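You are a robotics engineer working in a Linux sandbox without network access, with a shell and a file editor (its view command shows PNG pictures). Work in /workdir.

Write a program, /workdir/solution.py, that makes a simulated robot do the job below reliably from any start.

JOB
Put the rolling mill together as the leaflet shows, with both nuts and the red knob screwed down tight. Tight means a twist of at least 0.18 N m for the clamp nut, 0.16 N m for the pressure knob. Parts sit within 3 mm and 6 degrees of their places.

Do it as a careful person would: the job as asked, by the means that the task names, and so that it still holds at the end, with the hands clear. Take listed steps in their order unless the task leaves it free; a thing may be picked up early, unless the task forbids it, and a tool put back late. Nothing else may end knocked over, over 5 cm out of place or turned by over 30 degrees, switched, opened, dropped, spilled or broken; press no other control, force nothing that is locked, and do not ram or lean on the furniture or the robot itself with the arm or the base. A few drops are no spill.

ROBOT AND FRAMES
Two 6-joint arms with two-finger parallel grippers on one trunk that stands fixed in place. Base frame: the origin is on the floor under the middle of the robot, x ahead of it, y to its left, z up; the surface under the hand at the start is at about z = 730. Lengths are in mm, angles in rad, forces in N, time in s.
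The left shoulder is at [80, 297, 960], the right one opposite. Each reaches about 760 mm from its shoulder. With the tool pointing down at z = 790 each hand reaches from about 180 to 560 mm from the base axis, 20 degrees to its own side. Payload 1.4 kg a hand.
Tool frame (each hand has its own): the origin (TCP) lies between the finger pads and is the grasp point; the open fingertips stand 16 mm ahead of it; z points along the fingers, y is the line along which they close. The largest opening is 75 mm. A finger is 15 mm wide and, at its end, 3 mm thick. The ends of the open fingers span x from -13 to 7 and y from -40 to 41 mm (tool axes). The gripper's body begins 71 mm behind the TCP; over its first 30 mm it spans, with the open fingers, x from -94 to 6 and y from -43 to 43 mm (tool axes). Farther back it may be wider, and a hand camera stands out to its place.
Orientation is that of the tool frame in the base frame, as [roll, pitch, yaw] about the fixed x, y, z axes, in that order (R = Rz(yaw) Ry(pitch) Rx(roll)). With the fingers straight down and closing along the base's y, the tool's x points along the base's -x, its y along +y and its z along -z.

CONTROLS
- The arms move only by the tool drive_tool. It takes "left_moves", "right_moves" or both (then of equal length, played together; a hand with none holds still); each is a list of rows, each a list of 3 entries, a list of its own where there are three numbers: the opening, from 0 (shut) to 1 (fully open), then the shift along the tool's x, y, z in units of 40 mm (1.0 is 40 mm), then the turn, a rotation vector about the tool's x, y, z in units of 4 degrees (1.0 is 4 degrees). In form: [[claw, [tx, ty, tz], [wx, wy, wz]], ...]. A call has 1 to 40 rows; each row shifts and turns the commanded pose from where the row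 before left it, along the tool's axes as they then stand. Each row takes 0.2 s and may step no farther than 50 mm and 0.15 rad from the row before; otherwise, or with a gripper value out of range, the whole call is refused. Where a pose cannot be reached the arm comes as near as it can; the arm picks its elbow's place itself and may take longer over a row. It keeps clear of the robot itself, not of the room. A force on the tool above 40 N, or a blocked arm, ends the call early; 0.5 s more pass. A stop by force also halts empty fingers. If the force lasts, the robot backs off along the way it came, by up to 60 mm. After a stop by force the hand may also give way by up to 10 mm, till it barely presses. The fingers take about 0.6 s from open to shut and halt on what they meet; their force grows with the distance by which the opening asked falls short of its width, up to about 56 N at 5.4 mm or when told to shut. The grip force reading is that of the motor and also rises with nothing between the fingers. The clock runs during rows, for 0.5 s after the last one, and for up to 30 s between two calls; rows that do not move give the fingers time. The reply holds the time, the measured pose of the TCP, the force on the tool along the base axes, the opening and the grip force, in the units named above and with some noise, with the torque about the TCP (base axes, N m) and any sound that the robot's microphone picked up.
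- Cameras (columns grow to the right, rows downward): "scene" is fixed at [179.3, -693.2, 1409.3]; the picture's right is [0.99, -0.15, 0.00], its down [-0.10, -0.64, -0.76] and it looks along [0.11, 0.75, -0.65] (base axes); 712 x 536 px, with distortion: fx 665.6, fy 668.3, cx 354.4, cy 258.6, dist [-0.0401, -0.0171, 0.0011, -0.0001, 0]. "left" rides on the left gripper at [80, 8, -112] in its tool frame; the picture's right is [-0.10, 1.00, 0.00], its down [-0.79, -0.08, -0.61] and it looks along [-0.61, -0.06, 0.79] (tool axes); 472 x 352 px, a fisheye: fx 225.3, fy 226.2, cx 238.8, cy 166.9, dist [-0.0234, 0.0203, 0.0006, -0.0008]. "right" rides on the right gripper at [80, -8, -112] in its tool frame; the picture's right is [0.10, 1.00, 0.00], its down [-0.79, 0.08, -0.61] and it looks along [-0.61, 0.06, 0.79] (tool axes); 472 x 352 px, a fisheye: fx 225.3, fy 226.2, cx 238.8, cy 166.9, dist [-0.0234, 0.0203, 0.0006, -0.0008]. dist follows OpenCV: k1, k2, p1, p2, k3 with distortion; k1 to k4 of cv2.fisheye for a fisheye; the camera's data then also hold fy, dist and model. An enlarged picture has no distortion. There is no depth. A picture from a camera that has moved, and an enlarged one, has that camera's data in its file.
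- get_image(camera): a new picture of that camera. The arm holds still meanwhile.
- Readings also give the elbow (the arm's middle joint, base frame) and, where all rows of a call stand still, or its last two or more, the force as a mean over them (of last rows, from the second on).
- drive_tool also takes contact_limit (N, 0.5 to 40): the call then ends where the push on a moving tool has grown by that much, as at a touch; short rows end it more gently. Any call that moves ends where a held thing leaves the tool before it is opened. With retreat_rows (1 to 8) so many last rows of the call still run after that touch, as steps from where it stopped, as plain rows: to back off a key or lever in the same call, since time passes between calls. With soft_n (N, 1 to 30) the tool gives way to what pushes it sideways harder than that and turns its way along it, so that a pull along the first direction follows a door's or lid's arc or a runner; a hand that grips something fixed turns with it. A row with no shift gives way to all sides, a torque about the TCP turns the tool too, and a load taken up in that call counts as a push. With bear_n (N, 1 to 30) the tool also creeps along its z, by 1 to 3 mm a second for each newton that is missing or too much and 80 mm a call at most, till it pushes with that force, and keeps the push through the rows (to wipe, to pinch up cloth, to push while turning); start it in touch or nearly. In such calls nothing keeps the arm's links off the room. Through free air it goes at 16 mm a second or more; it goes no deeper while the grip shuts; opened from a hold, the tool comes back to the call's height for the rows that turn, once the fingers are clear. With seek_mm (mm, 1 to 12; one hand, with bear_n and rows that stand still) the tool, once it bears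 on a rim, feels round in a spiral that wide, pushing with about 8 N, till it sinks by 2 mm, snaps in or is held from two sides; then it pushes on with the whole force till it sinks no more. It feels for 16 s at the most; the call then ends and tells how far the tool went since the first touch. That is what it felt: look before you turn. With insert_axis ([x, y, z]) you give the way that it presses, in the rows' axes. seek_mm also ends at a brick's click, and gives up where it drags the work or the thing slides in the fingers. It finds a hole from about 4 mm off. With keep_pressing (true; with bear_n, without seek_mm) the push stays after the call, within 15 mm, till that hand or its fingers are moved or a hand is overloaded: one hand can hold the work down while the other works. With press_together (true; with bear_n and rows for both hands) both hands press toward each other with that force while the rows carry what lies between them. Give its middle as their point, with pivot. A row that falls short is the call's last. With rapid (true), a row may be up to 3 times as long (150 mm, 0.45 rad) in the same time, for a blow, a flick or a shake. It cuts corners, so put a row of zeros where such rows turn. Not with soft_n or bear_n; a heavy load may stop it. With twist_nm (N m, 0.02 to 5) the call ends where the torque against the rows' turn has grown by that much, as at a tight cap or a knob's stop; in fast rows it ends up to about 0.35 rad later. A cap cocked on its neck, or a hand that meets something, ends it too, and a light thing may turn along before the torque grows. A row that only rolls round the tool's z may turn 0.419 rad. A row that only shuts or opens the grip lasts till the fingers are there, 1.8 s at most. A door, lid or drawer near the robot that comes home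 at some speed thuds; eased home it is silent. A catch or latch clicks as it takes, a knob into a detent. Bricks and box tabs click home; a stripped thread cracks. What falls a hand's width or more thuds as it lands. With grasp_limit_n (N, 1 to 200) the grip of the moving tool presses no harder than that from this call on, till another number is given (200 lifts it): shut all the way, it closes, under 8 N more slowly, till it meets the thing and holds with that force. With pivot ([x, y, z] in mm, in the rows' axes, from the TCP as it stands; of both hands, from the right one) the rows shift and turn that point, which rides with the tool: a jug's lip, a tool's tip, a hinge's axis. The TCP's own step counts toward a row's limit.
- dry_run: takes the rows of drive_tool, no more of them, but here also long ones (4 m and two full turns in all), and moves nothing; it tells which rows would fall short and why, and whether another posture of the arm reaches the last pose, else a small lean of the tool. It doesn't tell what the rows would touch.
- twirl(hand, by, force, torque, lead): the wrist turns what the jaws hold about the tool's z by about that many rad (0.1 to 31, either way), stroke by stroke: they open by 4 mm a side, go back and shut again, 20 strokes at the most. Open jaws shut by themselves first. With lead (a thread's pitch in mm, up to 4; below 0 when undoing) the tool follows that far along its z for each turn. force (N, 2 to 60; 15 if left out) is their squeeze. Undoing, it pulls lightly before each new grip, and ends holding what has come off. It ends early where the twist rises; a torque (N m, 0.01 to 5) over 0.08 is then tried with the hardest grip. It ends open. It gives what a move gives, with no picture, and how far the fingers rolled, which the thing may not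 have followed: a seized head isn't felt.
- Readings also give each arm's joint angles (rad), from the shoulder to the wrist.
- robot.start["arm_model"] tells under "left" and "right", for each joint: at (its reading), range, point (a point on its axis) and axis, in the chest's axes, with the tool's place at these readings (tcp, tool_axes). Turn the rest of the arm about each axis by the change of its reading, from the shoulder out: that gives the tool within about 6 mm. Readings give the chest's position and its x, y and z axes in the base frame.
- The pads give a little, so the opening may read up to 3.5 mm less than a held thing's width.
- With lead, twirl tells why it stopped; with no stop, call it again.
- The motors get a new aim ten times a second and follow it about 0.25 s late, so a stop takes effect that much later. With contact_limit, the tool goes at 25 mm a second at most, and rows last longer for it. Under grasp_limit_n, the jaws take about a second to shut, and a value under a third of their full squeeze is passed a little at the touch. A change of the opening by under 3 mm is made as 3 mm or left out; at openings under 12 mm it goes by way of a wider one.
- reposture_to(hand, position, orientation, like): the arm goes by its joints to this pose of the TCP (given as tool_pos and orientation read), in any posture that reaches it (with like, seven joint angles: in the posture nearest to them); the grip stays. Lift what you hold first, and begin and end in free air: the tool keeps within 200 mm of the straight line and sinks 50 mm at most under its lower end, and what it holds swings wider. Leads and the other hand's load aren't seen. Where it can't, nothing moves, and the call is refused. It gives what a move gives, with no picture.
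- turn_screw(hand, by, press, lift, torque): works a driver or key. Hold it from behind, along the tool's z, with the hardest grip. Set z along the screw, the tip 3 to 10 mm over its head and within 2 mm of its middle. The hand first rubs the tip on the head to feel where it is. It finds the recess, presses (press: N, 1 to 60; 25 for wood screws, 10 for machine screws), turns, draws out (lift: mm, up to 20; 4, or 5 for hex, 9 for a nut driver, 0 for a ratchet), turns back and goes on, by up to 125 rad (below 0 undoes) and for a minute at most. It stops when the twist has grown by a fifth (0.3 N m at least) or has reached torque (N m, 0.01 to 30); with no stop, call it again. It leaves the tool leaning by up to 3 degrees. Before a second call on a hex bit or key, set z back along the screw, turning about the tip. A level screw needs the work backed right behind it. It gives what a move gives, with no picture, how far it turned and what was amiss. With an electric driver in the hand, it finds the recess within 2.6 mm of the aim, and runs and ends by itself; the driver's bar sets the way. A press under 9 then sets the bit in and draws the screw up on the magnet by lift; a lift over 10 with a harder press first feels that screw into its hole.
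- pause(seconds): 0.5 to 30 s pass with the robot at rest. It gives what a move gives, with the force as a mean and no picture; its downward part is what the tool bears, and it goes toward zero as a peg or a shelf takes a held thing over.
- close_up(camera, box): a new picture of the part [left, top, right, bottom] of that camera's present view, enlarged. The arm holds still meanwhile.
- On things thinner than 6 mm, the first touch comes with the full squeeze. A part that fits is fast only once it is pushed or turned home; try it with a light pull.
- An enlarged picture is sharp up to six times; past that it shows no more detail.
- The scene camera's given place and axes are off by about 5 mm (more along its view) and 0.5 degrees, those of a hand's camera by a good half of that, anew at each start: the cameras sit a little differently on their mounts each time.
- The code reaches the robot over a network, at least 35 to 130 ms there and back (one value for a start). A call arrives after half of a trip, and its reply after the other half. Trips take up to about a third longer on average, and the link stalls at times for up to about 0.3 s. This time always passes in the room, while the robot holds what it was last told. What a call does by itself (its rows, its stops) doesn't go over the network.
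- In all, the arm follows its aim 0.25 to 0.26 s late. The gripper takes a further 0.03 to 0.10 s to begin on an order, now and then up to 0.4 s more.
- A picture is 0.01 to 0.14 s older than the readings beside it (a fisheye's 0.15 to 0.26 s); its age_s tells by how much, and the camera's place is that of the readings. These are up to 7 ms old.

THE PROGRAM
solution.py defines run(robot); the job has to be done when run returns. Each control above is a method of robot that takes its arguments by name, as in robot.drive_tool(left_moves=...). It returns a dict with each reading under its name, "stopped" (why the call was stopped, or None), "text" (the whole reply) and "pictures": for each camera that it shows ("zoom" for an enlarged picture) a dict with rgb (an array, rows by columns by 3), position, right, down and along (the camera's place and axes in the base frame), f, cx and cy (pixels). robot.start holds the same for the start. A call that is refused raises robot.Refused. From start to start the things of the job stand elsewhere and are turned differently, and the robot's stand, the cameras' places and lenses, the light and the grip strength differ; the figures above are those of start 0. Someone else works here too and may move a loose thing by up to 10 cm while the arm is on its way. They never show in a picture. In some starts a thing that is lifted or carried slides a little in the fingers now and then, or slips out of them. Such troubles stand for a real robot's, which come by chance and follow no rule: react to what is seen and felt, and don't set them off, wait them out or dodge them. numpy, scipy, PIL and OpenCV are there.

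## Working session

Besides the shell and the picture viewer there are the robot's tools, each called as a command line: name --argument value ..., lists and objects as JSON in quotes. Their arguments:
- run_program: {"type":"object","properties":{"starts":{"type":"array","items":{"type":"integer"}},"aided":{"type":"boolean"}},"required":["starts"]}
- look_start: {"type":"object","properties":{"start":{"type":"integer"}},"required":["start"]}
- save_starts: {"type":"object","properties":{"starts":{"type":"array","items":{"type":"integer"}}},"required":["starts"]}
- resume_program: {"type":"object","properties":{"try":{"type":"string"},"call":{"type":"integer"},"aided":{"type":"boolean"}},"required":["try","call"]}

Start 0 reads:
clock: 0.0
left_tool_pos: [295.4, 262.5, 975.7]
left_orientation: [3.141, 0.005, 3.136]
left_force: [-0.5, 0.1, -0.3]
left_ft_torque: [-0.01, 0.0, 0.02]
left_width: 75.0
left_grip_force: 0.0
left_joint angles: [0.134, 0.033, 0.0, 1.808, 1.295, 1.573, 0.129]
left_elbow: [88.0, 295.8, 1224.0]
right_tool_pos: [268.7, -38.6, 999.0]
right_orientation: [3.142, 0.004, -3.13]
right_force: [-0.2, 0.1, 0.0]
right_ft_torque: [-0.01, 0.0, 0.01]
right_width: 75.0
right_grip_force: 0.0
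right_joint angles: [0.805, 0.361, 0.0, 1.319, 1.457, 1.574, 0.792]
right_elbow: [139.1, -217.8, 1207.0]
chest position: [-0.3, 0.1, 960.2]
chest axes: [[1.0, 0.0, 0.0], [0.0, 1.0, 0.0], [0.0, 0.0, 1.0]]
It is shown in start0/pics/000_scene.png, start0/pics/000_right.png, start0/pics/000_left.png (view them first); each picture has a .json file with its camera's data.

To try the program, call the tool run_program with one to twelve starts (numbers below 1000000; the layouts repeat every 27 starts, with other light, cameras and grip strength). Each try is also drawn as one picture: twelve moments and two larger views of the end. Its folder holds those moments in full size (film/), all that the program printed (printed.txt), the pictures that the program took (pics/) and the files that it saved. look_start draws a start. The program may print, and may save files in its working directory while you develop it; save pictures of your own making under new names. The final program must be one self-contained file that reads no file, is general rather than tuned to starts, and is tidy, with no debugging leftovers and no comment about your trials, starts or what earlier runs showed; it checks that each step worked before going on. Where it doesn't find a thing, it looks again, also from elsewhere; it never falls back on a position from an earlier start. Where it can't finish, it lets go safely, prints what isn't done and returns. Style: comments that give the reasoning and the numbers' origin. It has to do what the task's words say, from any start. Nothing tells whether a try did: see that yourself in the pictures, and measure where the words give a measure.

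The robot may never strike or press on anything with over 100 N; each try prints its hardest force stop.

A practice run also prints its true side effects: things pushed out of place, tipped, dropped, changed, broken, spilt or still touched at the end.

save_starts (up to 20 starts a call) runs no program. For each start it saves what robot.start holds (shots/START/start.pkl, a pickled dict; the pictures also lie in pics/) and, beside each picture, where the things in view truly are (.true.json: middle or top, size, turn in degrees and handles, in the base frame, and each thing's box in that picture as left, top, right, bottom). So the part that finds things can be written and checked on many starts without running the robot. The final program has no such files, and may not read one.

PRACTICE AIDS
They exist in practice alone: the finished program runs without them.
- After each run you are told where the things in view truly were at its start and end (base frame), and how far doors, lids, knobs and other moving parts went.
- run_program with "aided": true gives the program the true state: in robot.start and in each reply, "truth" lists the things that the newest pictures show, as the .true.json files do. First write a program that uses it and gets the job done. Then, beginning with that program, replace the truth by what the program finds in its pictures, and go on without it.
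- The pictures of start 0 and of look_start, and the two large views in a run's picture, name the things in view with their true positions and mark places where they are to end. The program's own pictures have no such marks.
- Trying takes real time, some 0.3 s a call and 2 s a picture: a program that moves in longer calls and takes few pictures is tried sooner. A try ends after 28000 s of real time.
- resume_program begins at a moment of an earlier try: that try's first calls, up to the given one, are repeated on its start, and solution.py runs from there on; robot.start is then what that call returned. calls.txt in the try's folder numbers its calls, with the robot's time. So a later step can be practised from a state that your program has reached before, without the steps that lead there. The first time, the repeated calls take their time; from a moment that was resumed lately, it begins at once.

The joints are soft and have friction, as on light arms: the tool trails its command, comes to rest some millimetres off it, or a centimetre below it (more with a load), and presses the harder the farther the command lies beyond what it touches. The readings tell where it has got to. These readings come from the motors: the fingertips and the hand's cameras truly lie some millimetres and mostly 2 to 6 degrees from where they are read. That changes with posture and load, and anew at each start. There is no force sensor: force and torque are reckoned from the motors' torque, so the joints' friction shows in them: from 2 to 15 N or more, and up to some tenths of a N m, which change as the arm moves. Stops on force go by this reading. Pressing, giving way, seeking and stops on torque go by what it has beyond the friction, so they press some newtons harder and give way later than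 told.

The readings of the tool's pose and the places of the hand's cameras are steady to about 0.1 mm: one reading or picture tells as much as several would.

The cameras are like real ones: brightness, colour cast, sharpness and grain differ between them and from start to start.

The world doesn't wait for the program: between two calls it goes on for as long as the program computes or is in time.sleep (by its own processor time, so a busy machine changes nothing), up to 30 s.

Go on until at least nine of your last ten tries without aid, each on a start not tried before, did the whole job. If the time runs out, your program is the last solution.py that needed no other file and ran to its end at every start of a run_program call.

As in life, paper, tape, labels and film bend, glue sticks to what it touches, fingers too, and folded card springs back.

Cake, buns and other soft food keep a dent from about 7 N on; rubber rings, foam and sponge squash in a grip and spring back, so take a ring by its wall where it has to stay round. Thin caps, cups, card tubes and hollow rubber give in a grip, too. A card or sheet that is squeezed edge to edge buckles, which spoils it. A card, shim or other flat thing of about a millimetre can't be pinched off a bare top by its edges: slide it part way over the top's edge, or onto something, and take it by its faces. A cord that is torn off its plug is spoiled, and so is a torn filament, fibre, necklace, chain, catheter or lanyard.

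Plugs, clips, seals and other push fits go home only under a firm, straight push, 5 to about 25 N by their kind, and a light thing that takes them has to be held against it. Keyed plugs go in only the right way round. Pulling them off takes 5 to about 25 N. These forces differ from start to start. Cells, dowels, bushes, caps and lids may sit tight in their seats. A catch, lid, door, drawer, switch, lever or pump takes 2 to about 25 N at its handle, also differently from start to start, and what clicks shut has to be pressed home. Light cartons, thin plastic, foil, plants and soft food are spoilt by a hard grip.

```bash
cd /workdir; ls -laR . | head -50; cat start0/pics/*.json; nproc; free -g; python3 -V
```

```text
.:
total 16
drwxr-xr-x  4 agent agent 4096 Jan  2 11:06 .
drwxr-xr-x 22 root  root  4096 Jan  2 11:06 ..
drwxr-xr-x  2 agent agent 4096 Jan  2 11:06 pics
drwxr-xr-x  3 agent agent 4096 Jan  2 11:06 start0

./pics:
total 8
drwxr-xr-x 2 agent agent 4096 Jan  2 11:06 .
drwxr-xr-x 4 agent agent 4096 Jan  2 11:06 ..

./start0:
total 12
drwxr-xr-x 3 agent agent 4096 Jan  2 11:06 .
drwxr-xr-x 4 agent agent 4096 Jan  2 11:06 ..
drwxr-xr-x 2 agent agent 4096 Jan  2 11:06 pics

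./start0/pics:
total 1092
drwxr-xr-x 2 agent agent   4096 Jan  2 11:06 .
drwxr-xr-x 3 agent agent   4096 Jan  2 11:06 ..
-rw-r--r-- 1 agent agent    274 Jan  1  1970 000_left.json
-rw-r--r-- 1 agent agent 232002 Jan  1  1970 000_left.png
-rw-r--r-- 1 agent agent    273 Jan  1  1970 000_right.json
-rw-r--r-- 1 agent agent 267511 Jan  1  1970 000_right.png
-rw-r--r-- 1 agent agent    276 Jan  1  1970 000_scene.json
-rw-r--r-- 1 agent agent 591783 Jan  1  1970 000_scene.png
{"position": [216.0, 272.1, 1087.3], "right": [0.1027, 0.9947, -0.0007], "down": [0.7836, -0.0805, 0.616], "along": [0.6128, -0.0638, -0.7877], "f": 225.3, "cx": 238.8, "cy": 166.9, "fy": 226.2, "dist": [-0.0234, 0.0203, 0.0006, -0.0008], "model": "fisheye", "age_s": 0.196}{"position": [189.0, -47.9, 1111.2], "right": [-0.1096, 0.994, -0.0024], "down": [0.7838, 0.0879, 0.6147], "along": [0.6112, 0.0654, -0.7888], "f": 225.3, "cx": 238.8, "cy": 166.9, "fy": 226.2, "dist": [-0.0234, 0.0203, 0.0006, -0.0008], "model": "fisheye", "age_s": 0.229}{"position": [179.3, -693.2, 1409.3], "right": [0.9887, -0.1501, 0.0], "down": [-0.0969, -0.6386, -0.7634], "along": [0.1146, 0.7547, -0.646], "f": 665.6, "cx": 354.4, "cy": 258.6, "fy": 668.3, "dist": [-0.0401, -0.0171, 0.0011, -0.0001, 0], "model": "radial", "age_s": 0.065}2
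               total        used        free      shared  buff/cache   available
Mem:               3           0           3           0           0           3
Swap:              0           0           0
Python 3.13.15
```

View /workdir/start0/pics/000_scene.png

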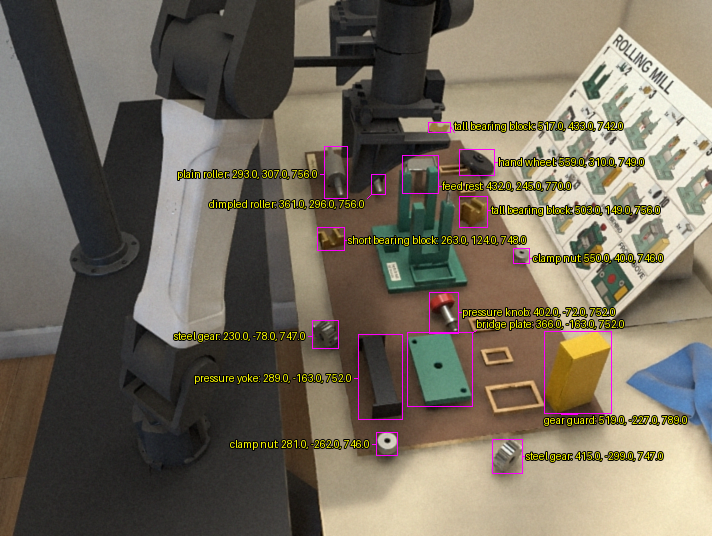

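View /workdir/start0/pics/000_right.png

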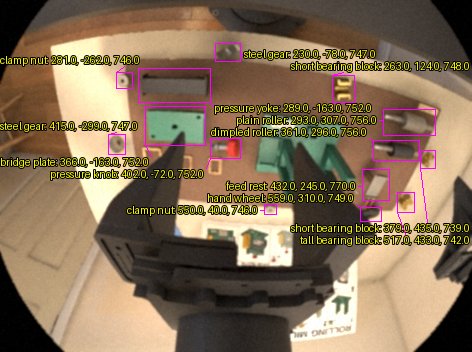

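View /workdir/start0/pics/000_left.png

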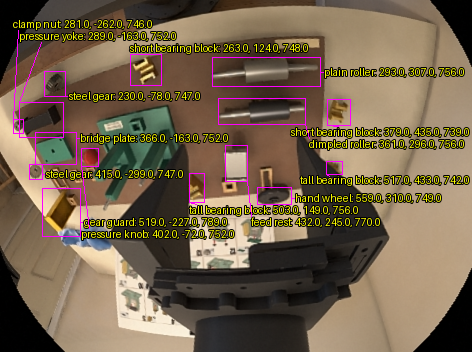

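save_starts --starts '[0,1,2,3,4,5,6,7,8,9,10,11,12,13,14,15,16,17,18,19]'

```text
shots/0: start.pkl, pics/000_scene.true.json, pics/000_right.true.json, pics/000_left.true.json
shots/1: start.pkl, pics/000_scene.true.json, pics/000_right.true.json, pics/000_left.true.json
shots/2: start.pkl, pics/000_scene.true.json, pics/000_right.true.json, pics/000_left.true.json
shots/3: start.pkl, pics/000_scene.true.json, pics/000_right.true.json, pics/000_left.true.json
shots/4: start.pkl, pics/000_scene.true.json, pics/000_right.true.json, pics/000_left.true.json
shots/5: start.pkl, pics/000_scene.true.json, pics/000_right.true.json, pics/000_left.true.json
shots/6: start.pkl, pics/000_scene.true.json, pics/000_right.true.json, pics/000_left.true.json
shots/7: start.pkl, pics/000_scene.true.json, pics/000_right.true.json, pics/000_left.true.json
shots/8: start.pkl, pics/000_scene.true.json, pics/000_right.true.json, pics/000_left.true.json
shots/9: start.pkl, pics/000_scene.true.json, pics/000_right.true.json, pics/000_left.true.json
shots/10: start.pkl, pics/000_scene.true.json, pics/000_right.true.json, pics/000_left.true.json
shots/11: start.pkl, pics/000_scene.true.json, pics/000_right.true.json, pics/000_left.true.json
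shots/12: start.pkl, pics/000_scene.true.json, pics/000_right.true.json, pics/000_left.true.json
shots/13: start.pkl, pics/000_scene.true.json, pics/000_right.true.json, pics/000_left.true.json
shots/14: start.pkl, pics/000_scene.true.json, pics/000_right.true.json, pics/000_left.true.json
shots/15: start.pkl, pics/000_scene.true.json, pics/000_right.true.json, pics/000_left.true.json
shots/16: start.pkl, pics/000_scene.true.json, pics/000_right.true.json, pics/000_left.true.json
shots/17: start.pkl, pics/000_scene.true.json, pics/000_right.true.json, pics/000_left.true.json
shots/18: start.pkl, pics/000_scene.true.json, pics/000_right.true.json, pics/000_left.true.json
shots/19: start.pkl, pics/000_scene.true.json, pics/000_right.true.json, pics/000_left.true.json
```

look_start --start 1

```text
clock: 0.0
left_tool_pos: [340.5, 202.9, 976.6]
left_orientation: [3.135, 0.009, 3.137]
left_force: [-0.3, -0.4, 0.8]
left_ft_torque: [-0.06, -0.02, 0.01]
left_width: 75.0
left_grip_force: 0.1
left_joint angles: [0.297, 0.25, 0.0, 1.557, 1.33, 1.58, 0.291]
left_elbow: [141.1, 274.9, 1216.2]
right_tool_pos: [317.2, -101.2, 977.2]
right_orientation: [3.142, 0.005, -3.129]
right_force: [-0.3, -0.2, 0.5]
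right_ft_torque: [0.0, -0.04, 0.02]
right_width: 75.0
right_grip_force: 0.1
right_joint angles: [0.585, 0.34, 0.0, 1.436, 1.361, 1.573, 0.574]
right_elbow: [149.9, -240.0, 1209.2]
chest position: [0.1, 0.1, 960.1]
chest axes: [[1.0, 0.0004, 0.0], [-0.0004, 1.0, 0.0], [0.0, 0.0, 1.0]]
pictures: runs/002_start1/pics/000_scene.png, runs/002_start1/pics/000_right.png, runs/002_start1/pics/000_left.png
```

```bash
cd /workdir; ls -R shots/0 runs; cat shots/0/pics/000_scene.true.json; echo; python3 -c "
import pickle
d=pickle.load(open('shots/0/start.pkl','rb'))
for k,v in d.items():
    if k=='pictures':
        for c,p in v.items(): print(c,{kk:(vv.shape if kk=='rgb' else vv) for kk,vv in p.items()})
    else: print(k,v)
"; pip list 2>/dev/null
```

```text
runs:
002_start1

runs/002_start1:
pics

runs/002_start1/pics:
000_left.json
000_left.png
000_right.json
000_right.png
000_scene.json
000_scene.png

shots/0:
pics
start.pkl

shots/0/pics:
000_left.json
000_left.png
000_left.true.json
000_right.json
000_right.png
000_right.true.json
000_scene.json
000_scene.png
000_scene.true.json
{"time_s": 0.0, "things": [{"name": "short bearing block", "centre": [379.0, 435.0, 739.0], "size": [24.0, 36.0, 19.0], "yaw": 74.0, "tilt": 0, "foot_top_z": [730.0, 749.0]}, {"name": "short bearing block", "centre": [263.0, 124.0, 748.0], "size": [24.0, 36.0, 19.0], "yaw": -77.0, "tilt": 0, "foot_top_z": [739.0, 758.0], "box": [317, 227, 344, 250]}, {"name": "tall bearing block", "centre": [517.0, 433.0, 742.0], "size": [24.0, 36.0, 34.0], "yaw": 61.0, "tilt": 90, "foot_top_z": [730.0, 754.0], "box": [428, 122, 450, 132]}, {"name": "tall bearing block", "centre": [503.0, 149.0, 756.0], "size": [24.0, 36.0, 34.0], "yaw": -61.0, "tilt": 0, "foot_top_z": [739.0, 773.0], "box": [459, 196, 487, 227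]}, {"name": "plain roller", "centre": [293.0, 307.0, 756.0], "size": [160.0, 34.0, 34.0], "yaw": -90.0, "tilt": 0, "foot_top_z": [739.0, 773.0], "box": [324, 146, 347, 198]}, {"name": "dimpled roller", "centre": [361.0, 296.0, 756.0], "size": [138.0, 34.0, 34.0], "yaw": -90.0, "tilt": 0, "foot_top_z": [739.0, 773.0], "box": [371, 174, 385, 194]}, {"name": "pressure yoke", "centre": [289.0, -163.0, 752.0], "size": [113.0, 36.0, 26.0], "yaw": -90.0, "tilt": 0, "foot_top_z": [739.0, 765.0], "box": [358, 334, 402, 419]}, {"name": "bridge plate", "centre": [366.0, -163.0, 752.0], "size": [106.0, 58.0, 10.0], "yaw": -90.0, "tilt": 0, "foot_top_z": [747.0, 757.0], "box": [407, 332, 472, 406]}, {"name": "steel gear", "centre": [415.0, -299.0, 747.0], "size": [14.0, 33.0, 33.0], "yaw": 123.0, "tilt": 0, "foot_top_z": [730.0, 763.0], "box": [492, 439, 522, 473]}, {"name": "steel gear", "centre": [230.0, -78.0, 747.0], "size": [14.0, 33.0, 33.0], "yaw": -145.0, "tilt": 0, "foot_top_z": [730.0, 763.0], "box": [312, 320, 338, 348]}, {"name": "gear guard", "centre": [519.0, -227.0, 789.0], "size": [28.0, 52.0, 101.0], "yaw": -78.0, "tilt": 0, "foot_top_z": [739.0, 840.0], "box": [544, 331, 611, 413]}, {"name": "hand wheel", "centre": [559.0, 310.0, 749.0], "size": [20.0, 72.0, 72.0], "yaw": -180.0, "tilt": 79, "foot_top_z": [719.0, 778.0], "box": [459, 149, 494, 175]}, {"name": "feed rest", "centre": [432.0, 245.0, 770.0], "size": [56.0, 34.0, 63.0], "yaw": 175.0, "tilt": 0, "foot_top_z": [739.0, 802.0], "box": [402, 155, 438, 193]}, {"name": "clamp nut", "centre": [550.0, 40.0, 746.0], "size": [24.0, 24.0, 15.0], "yaw": 138.0, "tilt": 0, "foot_top_z": [739.0, 754.0], "box": [513, 248, 529, 263]}, {"name": "clamp nut", "centre": [281.0, -262.0, 746.0], "size": [24.0, 24.0, 15.0], "yaw":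 87.0, "tilt": 0, "foot_top_z": [739.0, 754.0], "box": [376, 432, 397, 455]}, {"name": "pressure knob", "centre": [402.0, -72.0, 752.0], "size": [35.0, 35.0, 53.0], "yaw": -77.0, "tilt": 73, "foot_top_z": [727.0, 777.0], "box": [429, 292, 458, 333]}]}
stopped None
text clock: 0.0
left_tool_pos: [295.4, 262.5, 975.7]
left_orientation: [3.141, 0.005, 3.136]
left_force: [-0.5, 0.1, -0.3]
left_ft_torque: [-0.01, 0.0, 0.02]
left_width: 75.0
left_grip_force: 0.0
left_joint angles: [0.134, 0.033, 0.0, 1.808, 1.295, 1.573, 0.129]
left_elbow: [88.0, 295.8, 1224.0]
right_tool_pos: [268.7, -38.6, 999.0]
right_orientation: [3.142, 0.004, -3.13]
right_force: [-0.2, 0.1, 0.0]
right_ft_torque: [-0.01, 0.0, 0.01]
right_width: 75.0
right_grip_force: 0.0
right_joint angles: [0.805, 0.361, 0.0, 1.319, 1.457, 1.574, 0.792]
right_elbow: [139.1, -217.8, 1207.0]
chest position: [-0.3, 0.1, 960.2]
chest axes: [[1.0, 0.0, 0.0], [0.0, 1.0, 0.0], [0.0, 0.0, 1.0]]
clock 0.0
left_tool_pos [295.4, 262.5, 975.7]
left_orientation [3.141, 0.005, 3.136]
left_force [-0.5, 0.1, -0.3]
left_ft_torque [-0.01, 0.0, 0.02]
left_width 75.0
left_grip_force 0.0
left_joint angles [0.134, 0.033, 0.0, 1.808, 1.295, 1.573, 0.129]
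left_elbow [88.0, 295.8, 1224.0]
right_tool_pos [268.7, -38.6, 999.0]
right_orientation [3.142, 0.004, -3.13]
right_force [-0.2, 0.1, 0.0]
right_ft_torque [-0.01, 0.0, 0.01]
right_width 75.0
right_grip_force 0.0
right_joint angles [0.805, 0.361, 0.0, 1.319, 1.457, 1.574, 0.792]
right_elbow [139.1, -217.8, 1207.0]
chest position [-0.3, 0.1, 960.2]
chest axes [[1.0, 0.0, 0.0], [0.0, 1.0, 0.0], [0.0, 0.0, 1.0]]
scene {'position': array([ 179.3, -693.2, 1409.3]), 'right': array([ 0.9887, -0.1501,  0.    ]), 'down': array([-0.0969, -0.6386, -0.7634]), 'along': array([ 0.1146,  0.7547, -0.646 ]), 'f': 665.6, 'cx': 354.4, 'cy': 258.6, 'fy': 668.3, 'dist': array([-0.0401, -0.0171,  0.0011, -0.0001,  0.    ]), 'model': 'radial', 'age_s': 0.065, 'rgb': (536, 712, 3)}
right {'position': array([ 189. ,  -47.9, 1111.2]), 'right': array([-0.1096,  0.994 , -0.0024]), 'down': array([0.7838, 0.0879, 0.6147]), 'along': array([ 0.6112,  0.0654, -0.7888]), 'f': 225.3, 'cx': 238.8, 'cy': 166.9, 'fy': 226.2, 'dist': array([-0.0234,  0.0203,  0.0006, -0.0008]), 'model': 'fisheye', 'age_s': 0.229, 'rgb': (352, 472, 3)}
left {'position': array([ 216. ,  272.1, 1087.3]), 'right': array([ 1.027e-01,  9.947e-01, -7.000e-04]), 'down': array([ 0.7836, -0.0805,  0.616 ]), 'along': array([ 0.6128, -0.0638, -0.7877]), 'f': 225.3, 'cx': 238.8, 'cy': 166.9, 'fy': 226.2, 'dist': array([-0.0234,  0.0203,  0.0006, -0.0008]), 'model': 'fisheye', 'age_s': 0.196, 'rgb': (352, 472, 3)}
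arm_model {'left': {'at': [0.13422, 0.03246, 0.0, 1.80868, 1.29573, 1.57167, 0.1295], 'range': [[-2.58309, 3.01942], [-1.53589, 2.05949], [0.0, 0.0], [0.03491, 3.05433], [-1.53589, 1.53589], [0.03491, 3.10669], [-2.05949, 2.05949]], 'point': [[60.0, 300.0, -40.9], [79.8, 297.3, 0.0], [79.8, 297.3, 0.0], [88.3, 296.2, 263.9], [338.2, 262.4, 256.3], [377.7, 257.1, 182.4], [338.7, 262.4, 147.0]], 'axis': [[0.0, 0.0, -1.0], [0.1338, 0.991, 0.0], [0.0, 0.0, 0.0], [0.1338, 0.991, 0.0], [0.1338, 0.991, 0.0], [0.991, -0.1338, 0.0047], [-0.0048, -0.0003, 1.0]], 'slides': [False, False, False, False, False, False, False], 'tcp': [295.3, 262.7, 15.7], 'tool_axes': [[-1.0, 0.0047, -0.0048], [0.0047, 1.0, 0.0003], [0.0048, 0.0003, -1.0]]}, 'right': {'at': [0.80442, 0.36181, 0.0, 1.32017, 1.45752, 1.57376, 0.79168], 'range': [[-2.58309, 3.01942], [-1.53589, 2.05949], [0.0, 0.0], [0.03491, 3.05433], [-1.53589, 1.53589], [0.03491, 3.10669], [-2.05949, 2.05949]], 'point': [[60.0, -300.0, -40.9], [73.9, -285.6, 0.0], [73.9, -285.6, 0.0], [138.6, -218.3, 246.9], [312.1, -38.0, 279.4], [339.6, -9.5, 205.4], [312.4, -38.0, 170.1]], 'axis': [[0.0, 0.0, 1.0], [-0.7205, 0.6935, 0.0], [0.0, 0.0, 0.0], [-0.7205, 0.6935, 0.0], [-0.7205, 0.6935, 0.0], [-0.6935, -0.7205, -0.0021], [0.0036, -0.0006, -1.0]], 'slides': [False, False, False, False, False, False, False], 'tcp': [268.8, -38.6, 38.9], 'tool_axes': [[-0.9999, -0.0129, -0.0036], [-0.0129, 0.9999, -0.0006], [0.0036, -0.0006, -1.0]]}}
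```

View /workdir/runs/002_start1/pics/000_scene.png

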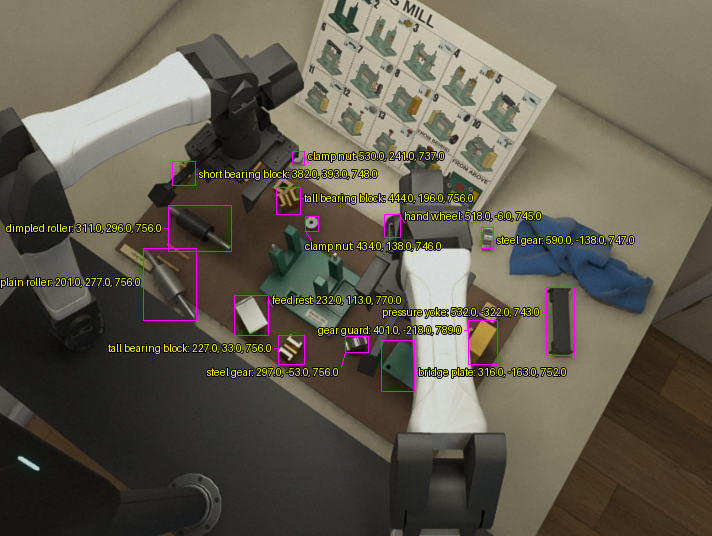

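save_starts --starts '[20,21,22,23,24,25,26,27,28]'

```text
shots/20: start.pkl, pics/000_scene.true.json, pics/000_right.true.json, pics/000_left.true.json
shots/21: start.pkl, pics/000_scene.true.json, pics/000_right.true.json, pics/000_left.true.json
shots/22: start.pkl, pics/000_scene.true.json, pics/000_right.true.json, pics/000_left.true.json
shots/23: start.pkl, pics/000_scene.true.json, pics/000_right.true.json, pics/000_left.true.json
shots/24: start.pkl, pics/000_scene.true.json, pics/000_right.true.json, pics/000_left.true.json
shots/25: start.pkl, pics/000_scene.true.json, pics/000_right.true.json, pics/000_left.true.json
shots/26: start.pkl, pics/000_scene.true.json, pics/000_right.true.json, pics/000_left.true.json
shots/27: start.pkl, pics/000_scene.true.json, pics/000_right.true.json, pics/000_left.true.json
shots/28: start.pkl, pics/000_scene.true.json, pics/000_right.true.json, pics/000_left.true.json
```

View /workdir/view/m0.png

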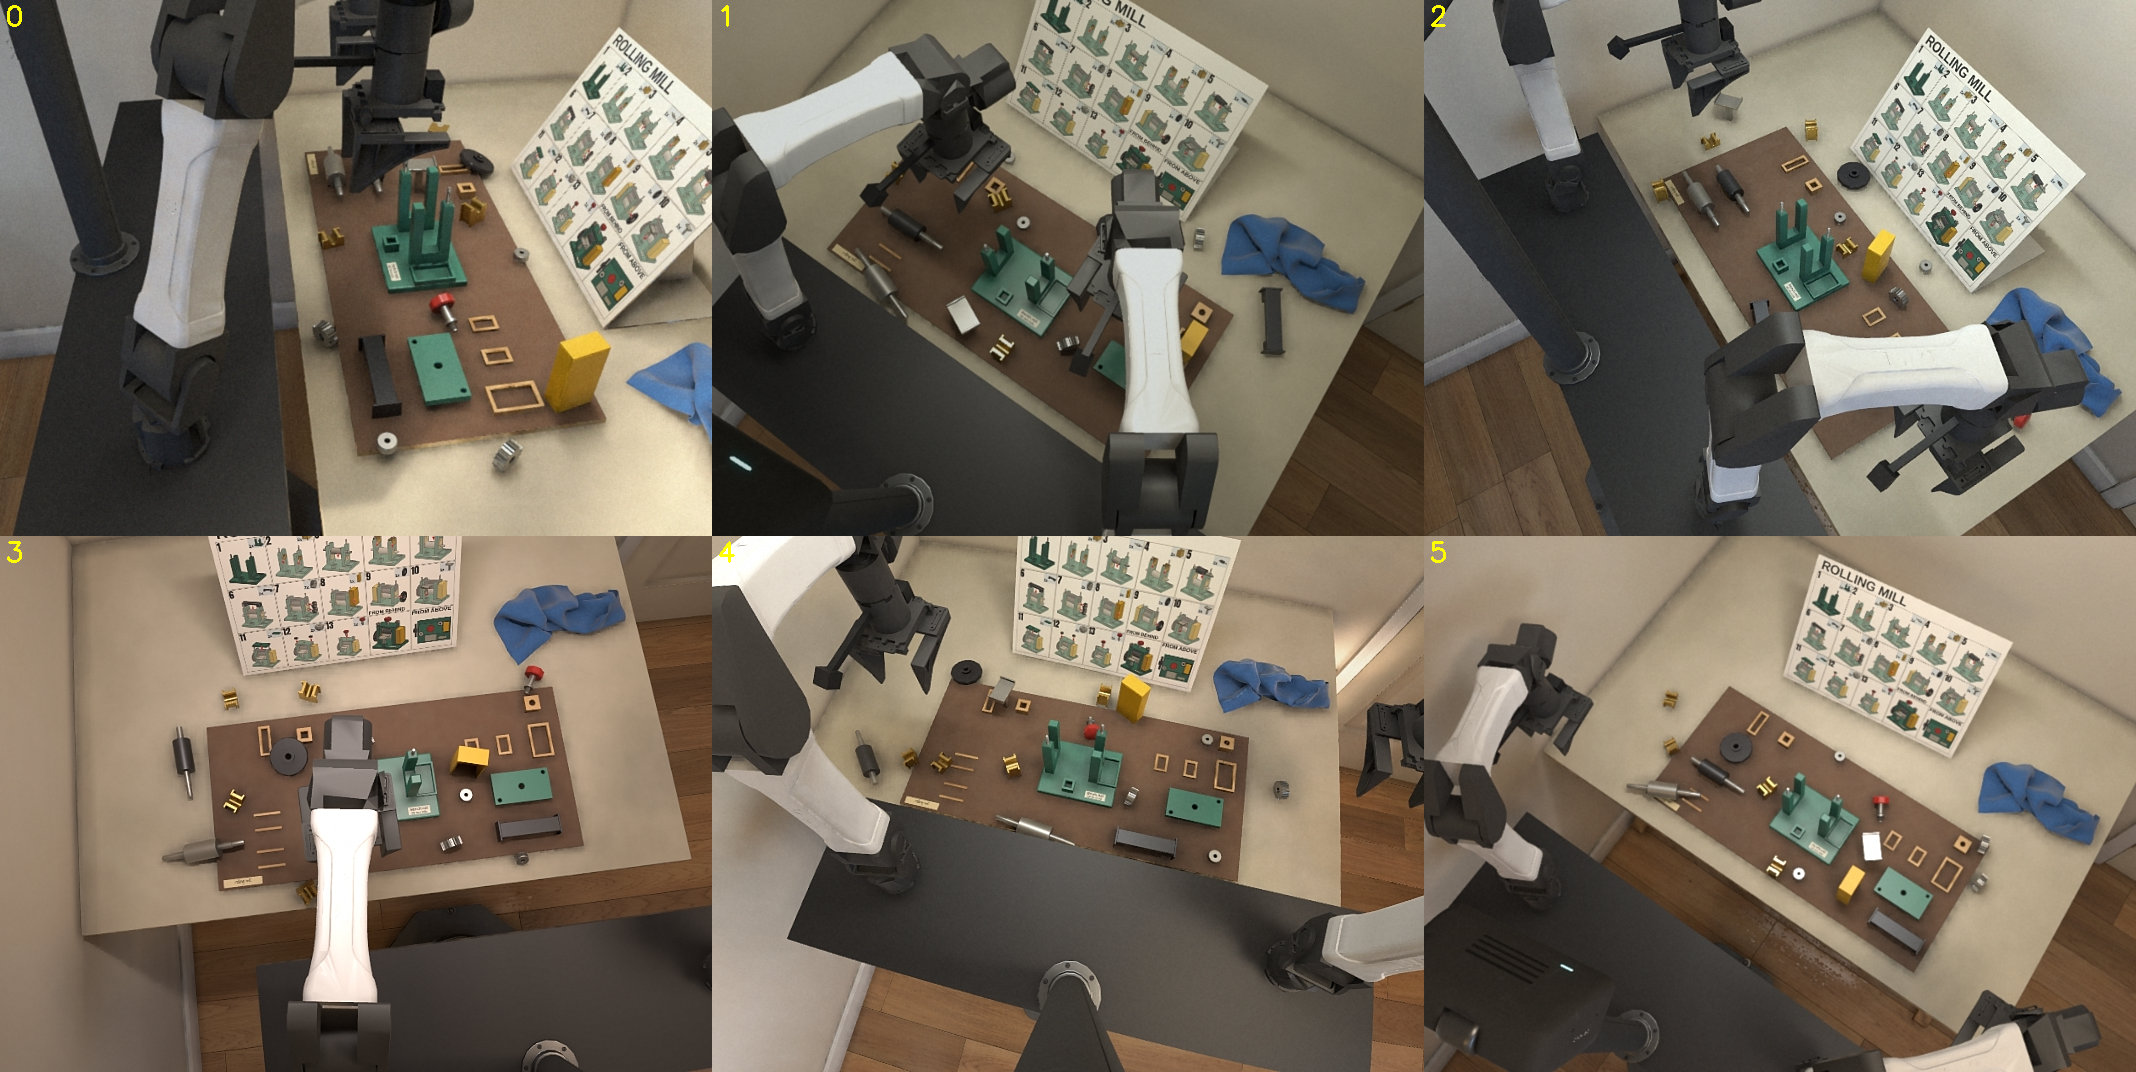

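```bash
cd /workdir; python3 - <<'E'
import json,collections
T=collections.defaultdict(list)
for s in range(29):
    seen={}
    for c in ['scene','left','right']:
        for t in json.load(open(f'shots/{s}/pics/000_{c}.true.json'))['things']:
            seen[(t['name'],tuple(t['centre']))]=t
    for t in seen.values(): T[t['name']].append((s,t))
    print(s,len(seen))
for n,l in T.items():
    print(n,l[0][1]['size'],set(k for s,t in l for k in t))
    print('  ','; '.join(f"{s}:{int(t['centre'][0])},{int(t['centre'][1])},{int(t['centre'][2])} y{int(t['yaw'])} t{t['tilt']}" for s,t in l))
E
```

```text
0 16
1 16
2 16
3 16
4 16
5 16
6 16
7 16
8 16
9 16
10 16
11 16
12 16
13 16
14 16
15 16
16 16
17 16
18 16
19 16
20 16
21 16
22 16
23 16
24 16
25 16
26 16
27 16
28 16
short bearing block [24.0, 36.0, 19.0] {'size', 'foot_top_z', 'name', 'yaw', 'box', 'centre', 'tilt'}
   0:379,435,739 y74 t0; 0:263,124,748 y-77 t0; 1:382,393,748 y-81 t0; 1:433,-41,748 y95 t0; 2:386,402,739 y90 t0; 2:488,10,748 y95 t0; 3:453,463,748 y-124 t0; 3:657,456,739 y96 t0; 4:292,419,745 y-49 t17; 4:295,348,748 y-112 t0; 5:461,321,745 y151 t15; 5:554,397,739 y110 t0; 6:386,417,748 y-90 t0; 6:519,391,745 y-79 t17; 7:402,409,748 y-5 t0; 7:623,100,744 y-73 t25; 8:416,447,739 y-114 t0; 8:320,143,748 y171 t0; 9:360,389,748 y-27 t0; 9:307,-58,748 y159 t0; 10:483,500,748 y31 t0; 10:599,494,748 y-64 t0; 11:486,272,744 y175 t16; 11:317,-73,748 y104 t0; 12:486,417,748 y-90 t0; 12:585,307,748 y45 t0; 13:360,424,748 y-116 t0; 13:378,251,748 y-67 t0; 14:510,300,748 y-18 t0; 14:604,258,748 y110 t0; 15:463,532,739 y24 t0; 15:587,186,748 y34 t0; 16:469,433,742 y91 t90; 16:627,414,746 y155 t20; 17:399,383,748 y19 t0; 17:541,-15,748 y6 t0; 18:486,317,748 y-90 t0; 18:353,-88,748 y95 t0; 19:395,498,739 y-57 t0; 19:468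,266,748 y-173 t0; 20:429,394,748 y-156 t0; 20:589,293,739 y33 t0; 21:435,378,748 y98 t0; 21:392,-77,748 y-2 t0; 22:331,349,748 y-54 t0; 22:249,368,744 y90 t27; 23:486,351,748 y-27 t0; 23:543,129,748 y60 t0; 24:462,392,739 y109 t0; 24:642,-3,739 y-28 t0; 25:324,495,739 y-172 t0; 25:183,257,745 y71 t16; 26:386,317,748 y-90 t0; 26:261,152,748 y4 t0; 27:379,435,739 y74 t0; 27:263,124,748 y-77 t0; 28:382,393,748 y-81 t0; 28:433,-41,748 y95 t0
tall bearing block [24.0, 36.0, 34.0] {'size', 'foot_top_z', 'name', 'yaw', 'box', 'centre', 'tilt'}
   0:517,433,742 y61 t90; 0:503,149,756 y-61 t0; 1:227,33,756 y89 t0; 1:444,196,756 y58 t0; 2:594,312,747 y155 t0; 2:231,324,747 y172 t0; 3:275,345,751 y29 t25; 3:648,303,747 y-24 t0; 4:532,58,747 y-93 t0; 4:317,203,756 y123 t0; 5:365,-22,756 y93 t0; 5:495,91,756 y76 t0; 6:501,516,747 y127 t0; 6:240,284,756 y-138 t0; 7:489,299,756 y-143 t0; 7:500,406,756 y78 t0; 8:653,307,747 y59 t0; 8:442,189,756 y-174 t0; 9:583,278,742 y-41 t90; 9:459,373,756 y123 t0; 10:637,293,747 y-34 t0; 10:377,291,756 y77 t0; 11:513,329,747 y64 t0; 11:671,260,747 y-156 t0; 12:577,234,756 y90 t0; 12:569,374,756 y-78 t0; 13:455,424,756 y27 t0; 13:331,512,747 y147 t0; 14:589,74,756 y-171 t0; 14:451,97,756 y83 t0; 15:525,306,756 y43 t0; 15:580,337,756 y133 t0; 16:545,212,756 y-16 t0; 16:318,346,742 y-11 t90; 17:631,323,747 y147 t0; 17:457,231,756 y-133 t0; 18:650,237,747 y117 t0; 18:652,299,747 y-178 t0; 19:416,302,756 y-144 t0; 19:215,283,742 y-165 t90; 20:227,96,747 y87 t0; 20:554,158,756 y-87 t0; 21:526,121,756 y-121 t0; 21:466,293,756 y-9 t0; 22:430,151,756 y103 t0; 22:446,347,756 y30 t0; 23:476,136,756 y-66 t0; 23:333,137,756 y166 t0; 24:655,331,747 y-12 t0; 24:513,332,756 y114 t0; 25:311,229,756 y-110 t0; 25:387,563,747 y-37 t0; 26:399,152,756 y47 t0; 26:531,206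,751 y-48 t22; 27:516,433,742 y61 t90; 27:503,149,756 y-61 t0; 28:227,33,756 y89 t0; 28:444,196,756 y58 t0
plain roller [160.0, 34.0, 34.0] {'size', 'foot_top_z', 'name', 'yaw', 'box', 'centre', 'tilt'}
   0:293,307,756 y-90 t0; 1:201,277,756 y73 t0; 2:293,257,756 y-90 t0; 3:371,527,752 y-87 t11; 4:200,125,756 y83 t0; 5:369,272,756 y116 t0; 6:210,135,756 y89 t0; 7:338,445,756 y95 t0; 8:558,95,756 y-73 t0; 9:382,246,756 y40 t0; 10:301,479,756 y-103 t0; 11:340,45,756 y89 t0; 12:343,357,756 y-90 t0; 13:282,251,756 y89 t0; 14:393,207,756 y-90 t0; 15:377,270,756 y-95 t0; 16:376,220,756 y86 t0; 17:262,360,756 y110 t0; 18:343,257,756 y-90 t0; 19:293,357,756 y-90 t0; 20:260,394,756 y-112 t0; 21:552,465,747 y-11 t0; 22:243,257,756 y-90 t0; 23:343,257,756 y-90 t0; 24:358,332,756 y-78 t0; 25:399,375,756 y81 t0; 26:495,396,747 y19 t0; 27:293,307,756 y-90 t0; 28:201,277,756 y73 t0
dimpled roller [138.0, 34.0, 34.0] {'size', 'foot_top_z', 'name', 'yaw', 'box', 'centre', 'tilt'}
   0:361,296,756 y-90 t0; 1:311,296,756 y-90 t0; 2:361,246,756 y-90 t0; 3:541,551,747 y-175 t0; 4:274,511,747 y41 t0; 5:461,196,756 y-90 t0; 6:282,429,756 y-79 t0; 7:492,554,747 y74 t0; 8:359,356,756 y146 t0; 9:277,50,756 y87 t0; 10:487,355,756 y-176 t0; 11:411,146,756 y-90 t0; 12:530,521,747 y166 t0; 13:574,54,747 y95 t0; 14:548,177,756 y149 t0; 15:411,455,756 y1 t0; 16:461,296,756 y-90 t0; 17:380,262,756 y92 t0; 18:411,275,756 y-90 t15; 19:249,118,756 y93 t0; 20:330,211,756 y17 t0; 21:316,216,756 y22 t0; 22:201,80,756 y-101 t0; 23:474,243,756 y-9 t0; 24:441,175,756 y146 t0; 25:311,346,756 y-90 t0; 26:274,356,756 y75 t0; 27:361,296,756 y-90 t0; 28:311,296,756 y-90 t0
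pressure yoke [113.0, 36.0, 26.0] {'size', 'foot_top_z', 'name', 'yaw', 'box', 'centre', 'tilt'}
   0:289,-163,752 y-90 t0; 1:532,-322,743 y31 t0; 2:261,-66,752 y-110 t0; 3:339,-63,752 y-90 t0; 4:225,-81,752 y-89 t0; 5:392,-291,752 y-90 t0; 6:234,-207,752 y-3 t0; 7:513,-292,743 y-48 t0; 8:329,-101,752 y-60 t0; 9:272,-208,752 y94 t0; 10:289,-13,750 y-91 t26; 11:305,-377,752 y-99 t0; 12:343,6,752 y176 t0; 13:361,-267,743 y7 t0; 14:389,-263,752 y-90 t0; 15:372,-8,752 y-93 t0; 16:360,-133,752 y59 t0; 17:267,-237,748 y-138 t6; 18:319,-190,752 y103 t0; 19:353,-12,752 y174 t0; 20:276,-51,748 y180 t6; 21:289,-163,752 y-90 t0; 22:239,-213,752 y-90 t0; 23:326,-306,748 y170 t6; 24:339,-213,752 y-90 t0; 25:469,1,752 y-8 t0; 26:226,-208,752 y56 t0; 27:289,-163,752 y-90 t0; 28:532,-322,743 y31 t0
bridge plate [106.0, 58.0, 10.0] {'size', 'foot_top_z', 'name', 'yaw', 'box', 'centre', 'tilt'}
   0:366,-163,752 y-90 t0; 1:316,-163,752 y-90 t0; 2:366,-213,752 y-90 t0; 3:416,-63,752 y-90 t0; 4:316,-163,752 y-90 t0; 5:466,-263,752 y-90 t0; 6:316,-113,752 y-90 t0; 7:416,-113,752 y-90 t0; 8:416,-163,752 y-90 t0; 9:366,-163,752 y-90 t0; 10:416,-63,752 y-90 t0; 11:416,-313,752 y-90 t0; 12:416,-113,752 y-90 t0; 13:366,-113,752 y-90 t0; 14:466,-263,752 y-90 t0; 15:466,-63,752 y-90 t0; 16:466,-163,752 y-90 t0; 17:366,-163,752 y-90 t0; 18:416,-213,752 y-90 t0; 19:366,-113,752 y-90 t0; 20:366,-163,752 y-90 t0; 21:366,-163,752 y-90 t0; 22:316,-213,752 y-90 t0; 23:416,-213,752 y-90 t0; 24:416,-213,752 y-90 t0; 25:316,-113,752 y-90 t0; 26:316,-213,752 y-90 t0; 27:366,-163,752 y-90 t0; 28:316,-163,752 y-90 t0
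steel gear [14.0, 33.0, 33.0] {'size', 'foot_top_z', 'name', 'yaw', 'box', 'centre', 'tilt'}
   0:415,-299,747 y123 t0; 0:230,-78,747 y-145 t0; 1:590,-138,747 y-64 t0; 1:297,-53,756 y52 t0; 2:450,-265,756 y111 t0; 2:508,-132,756 y-169 t0; 3:532,213,756 y21 t0; 3:328,81,756 y13 t0; 4:396,-331,747 y108 t0; 4:308,-40,756 y75 t0; 5:574,-382,747 y80 t0; 5:646,-348,756 y-77 t0; 6:223,-83,756 y-105 t0; 6:198,-34,756 y-127 t0; 7:558,-3,756 y115 t0; 7:441,-7,756 y107 t0; 8:444,-55,756 y-114 t0; 8:548,-222,756 y2 t0; 9:247,-95,756 y-26 t0; 9:475,10,756 y-1 t0; 10:437,287,756 y148 t0; 10:596,-111,756 y-173 t0; 11:342,-136,756 y161 t0; 11:673,-415,747 y43 t180; 12:545,145,756 y-59 t0; 12:461,-18,756 y-149 t0; 13:514,229,756 y49 t0; 13:506,-2,756 y-156 t0; 14:397,-21,756 y-120 t0; 14:330,-236,747 y66 t0; 15:386,-128,756 y168 t0; 15:534,-84,756 y-60 t0; 16:350,-223,756 y-41 t0; 16:594,38,756 y18 t0; 17:252,-52,756 y48 t0; 17:571,71,747 y173 t0; 18:647,187,737 y-158 t90; 18:338,80,756 y-163 t0; 19:580,10,747 y-89 t2; 19:299,95,756 y174 t0; 20:528,103,756 y-80 t0; 20:598,-170,747 y16 t177; 21:230,-124,747 y1 t0; 21:577,-51,747 y-63 t80; 22:355,-379,747 y-168 t0; 22:324,128,756 y178 t0; 23:627,-193,747 y170 t0; 23:318,-29,756 y129 t0; 24:340,45,756 y157 t0; 24:385,-104,756 y-115 t0; 25:407,-211,756 y3 t0; 25:451,107,756 y-20 t0; 26:334,-116,756 y108 t0; 26:211,65,756 y127 t0; 27:415,-299,747 y123 t0; 27:230,-78,747 y-145 t0; 28:590,-138,747 y-64 t0; 28:297,-53,756 y52 t0
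gear guard [28.0, 52.0, 101.0] {'size', 'foot_top_z', 'name', 'yaw', 'box', 'centre', 'tilt'}
   0:519,-227,789 y-78 t0; 1:401,-218,789 y-90 t0; 2:509,-56,789 y-66 t0; 3:463,34,789 y-15 t0; 4:505,-3,789 y151 t0; 5:410,-167,789 y91 t0; 6:486,114,789 y72 t0; 7:650,-215,780 y167 t0; 8:519,-326,780 y-162 t0; 9:548,-14,753 y124 t90; 10:656,208,756 y-44 t90; 11:349,-255,789 y-1 t0; 12:564,36,789 y-170 t0; 13:533,-256,780 y10 t0; 14:735,-379,749 y-8 t85; 15:484,50,789 y163 t0; 16:689,-3,780 y-172 t0; 17:387,-154,771 y-160 t90; 18:512,-371,744 y62 t90; 19:509,-115,789 y-172 t0; 20:502,-10,789 y-10 t0; 21:444,-38,789 y-84 t0; 22:566,-153,744 y10 t90; 23:544,-45,789 y171 t0; 24:573,-202,789 y-63 t0; 25:231,-199,789 y91 t0; 26:221,-57,789 y-16 t0; 27:519,-227,789 y-78 t0; 28:401,-218,789 y-90 t0
hand wheel [20.0, 72.0, 72.0] {'size', 'foot_top_z', 'name', 'yaw', 'box', 'centre', 'tilt'}
   0:559,310,749 y-180 t79; 1:518,-6,745 y-180 t86; 2:607,160,740 y-118 t90; 3:525,355,752 y-18 t100; 4:528,376,741 y-180 t94; 5:537,202,749 y-5 t90; 6:444,431,749 y0 t90; 7:432,313,749 y-30 t90; 8:594,460,740 y10 t90; 9:550,462,740 y100 t90; 10:307,300,749 y-17 t90; 11:637,144,741 y180 t92; 12:288,177,747 y0 t108; 13:561,413,748 y180 t106; 14:615,-86,749 y-12 t90; 15:694,486,740 y73 t90; 16:531,351,749 y-2 t90; 17:627,431,740 y-50 t90; 18:620,11,742 y180 t98; 19:539,432,749 y-2 t90; 20:407,276,749 y-25 t90; 21:269,385,749 y6 t90; 22:464,453,740 y135 t90; 23:675,349,740 y73 t90; 24:677,421,740 y-108 t90; 25:511,325,748 y-180 t84; 26:240,215,749 y-7 t90; 27:559,310,749 y-180 t79; 28:518,-6,745 y-180 t86
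feed rest [56.0, 34.0, 63.0] {'size', 'foot_top_z', 'name', 'yaw', 'box', 'centre', 'tilt'}
   0:432,245,770 y175 t0; 1:232,113,770 y65 t0; 2:459,448,761 y129 t0; 3:449,284,770 y154 t0; 4:463,263,770 y170 t0; 5:500,-162,770 y38 t0; 6:493,253,770 y-10 t0; 7:623,312,761 y-140 t0; 8:566,319,770 y-123 t0; 9:405,-60,770 y-171 t0; 10:329,171,770 y111 t0; 11:550,-3,770 y2 t0; 12:308,99,770 y164 t0; 13:421,503,761 y91 t0; 14:476,-160,770 y-129 t0; 15:551,523,761 y180 t0; 16:358,65,770 y-43 t0; 17:554,297,770 y-4 t0; 18:540,10,770 y80 t0; 19:527,241,770 y127 t0; 20:522,384,770 y-36 t0; 21:255,103,770 y-88 t0; 22:552,302,761 y-49 t0; 23:633,5,761 y-84 t0; 24:342,-41,770 y-85 t0; 25:491,499,761 y160 t0; 26:455,223,770 y7 t0; 27:432,245,770 y175 t0; 28:232,113,770 y65 t0
clamp nut [24.0, 24.0, 15.0] {'size', 'foot_top_z', 'name', 'yaw', 'box', 'centre', 'tilt'}
   0:550,40,746 y138 t0; 0:281,-262,746 y87 t0; 1:434,138,746 y42 t0; 1:530,241,737 y178 t0; 2:516,77,746 y-113 t0; 2:602,-97,737 y91 t0; 3:288,-44,741 y83 t53; 3:413,40,746 y-116 t0; 4:230,-212,746 y33 t0; 4:472,-172,746 y-139 t0; 5:381,-66,746 y-44 t0; 5:646,4,746 y-176 t0; 6:499,-5,746 y-73 t0; 6:460,-255,737 y-128 t0; 7:540,196,746 y-46 t0; 7:514,-63,746 y50 t0; 8:639,-159,737 y-174 t0; 8:620,-218,742 y-87 t90; 9:477,-70,747 y110 t3; 9:515,189,746 y-19 t0; 10:641,-141,737 y-78 t0; 10:547,-136,746 y-114 t0; 11:533,-466,737 y-131 t0; 11:599,-67,746 y-10 t0; 12:313,-66,746 y-162 t0; 12:624,115,737 y152 t0; 13:604,-74,737 y48 t0; 13:314,-200,746 y-143 t0; 14:664,-196,741 y131 t54; 14:373,-176,746 y65 t0; 15:387,126,746 y100 t0; 15:697,169,737 y-176 t0; 16:559,-219,746 y-170 t0; 16:589,148,746 y-149 t0; 17:575,-196,737 y67 t0; 17:306,-134,746 y-173 t0; 18:592,73,746 y-93 t0; 18:346,-42,746 y-23 t0; 19:315,-263,737 y-71 t0; 19:626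,-91,737 y175 t0; 20:600,-53,737 y-50 t0; 20:552,63,746 y-112 t0; 21:615,-277,737 y50 t0; 21:287,-295,737 y68 t0; 22:420,-344,737 y75 t0; 22:495,-45,746 y161 t0; 23:283,-102,742 y-90 t90; 23:428,-382,737 y51 t0; 24:599,-378,737 y-97 t0; 24:413,-359,737 y153 t0; 25:439,-260,737 y-177 t0; 25:480,207,746 y-166 t0; 26:419,-325,742 y0 t90; 26:333,123,746 y30 t0; 27:550,40,746 y139 t0; 27:281,-262,746 y87 t0; 28:434,138,746 y42 t0; 28:530,241,737 y178 t0
pressure knob [35.0, 35.0, 53.0] {'size', 'foot_top_z', 'name', 'yaw', 'box', 'centre', 'tilt'}
   0:402,-72,752 y-77 t73; 1:432,-103,752 y75 t73; 2:553,-403,743 y-18 t72; 3:617,-120,748 y-27 t90; 4:447,69,752 y18 t73; 5:593,-132,752 y-148 t73; 6:391,-21,754 y-153 t82; 7:653,44,743 y-57 t73; 8:605,-293,743 y-123 t73; 9:516,-296,743 y46 t72; 10:312,-244,743 y74 t72; 11:445,-196,752 y45 t73; 12:557,-197,752 y127 t73; 13:281,-45,752 y-41 t73; 14:662,-244,748 y-12 t90; 15:682,-102,743 y-13 t72; 16:543,-286,746 y-90 t62; 17:568,-101,746 y-112 t84; 18:501,-101,753 y-111 t76; 19:572,-201,746 y134 t84; 20:580,-322,743 y32 t72; 21:496,-142,752 y46 t72; 22:460,-118,752 y-95 t73; 23:351,-210,752 y-76 t73; 24:632,-73,744 y177 t78; 25:479,-205,752 y-22 t73; 26:395,-104,752 y169 t73; 27:402,-72,752 y-77 t73; 28:432,-103,752 y75 t73
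```

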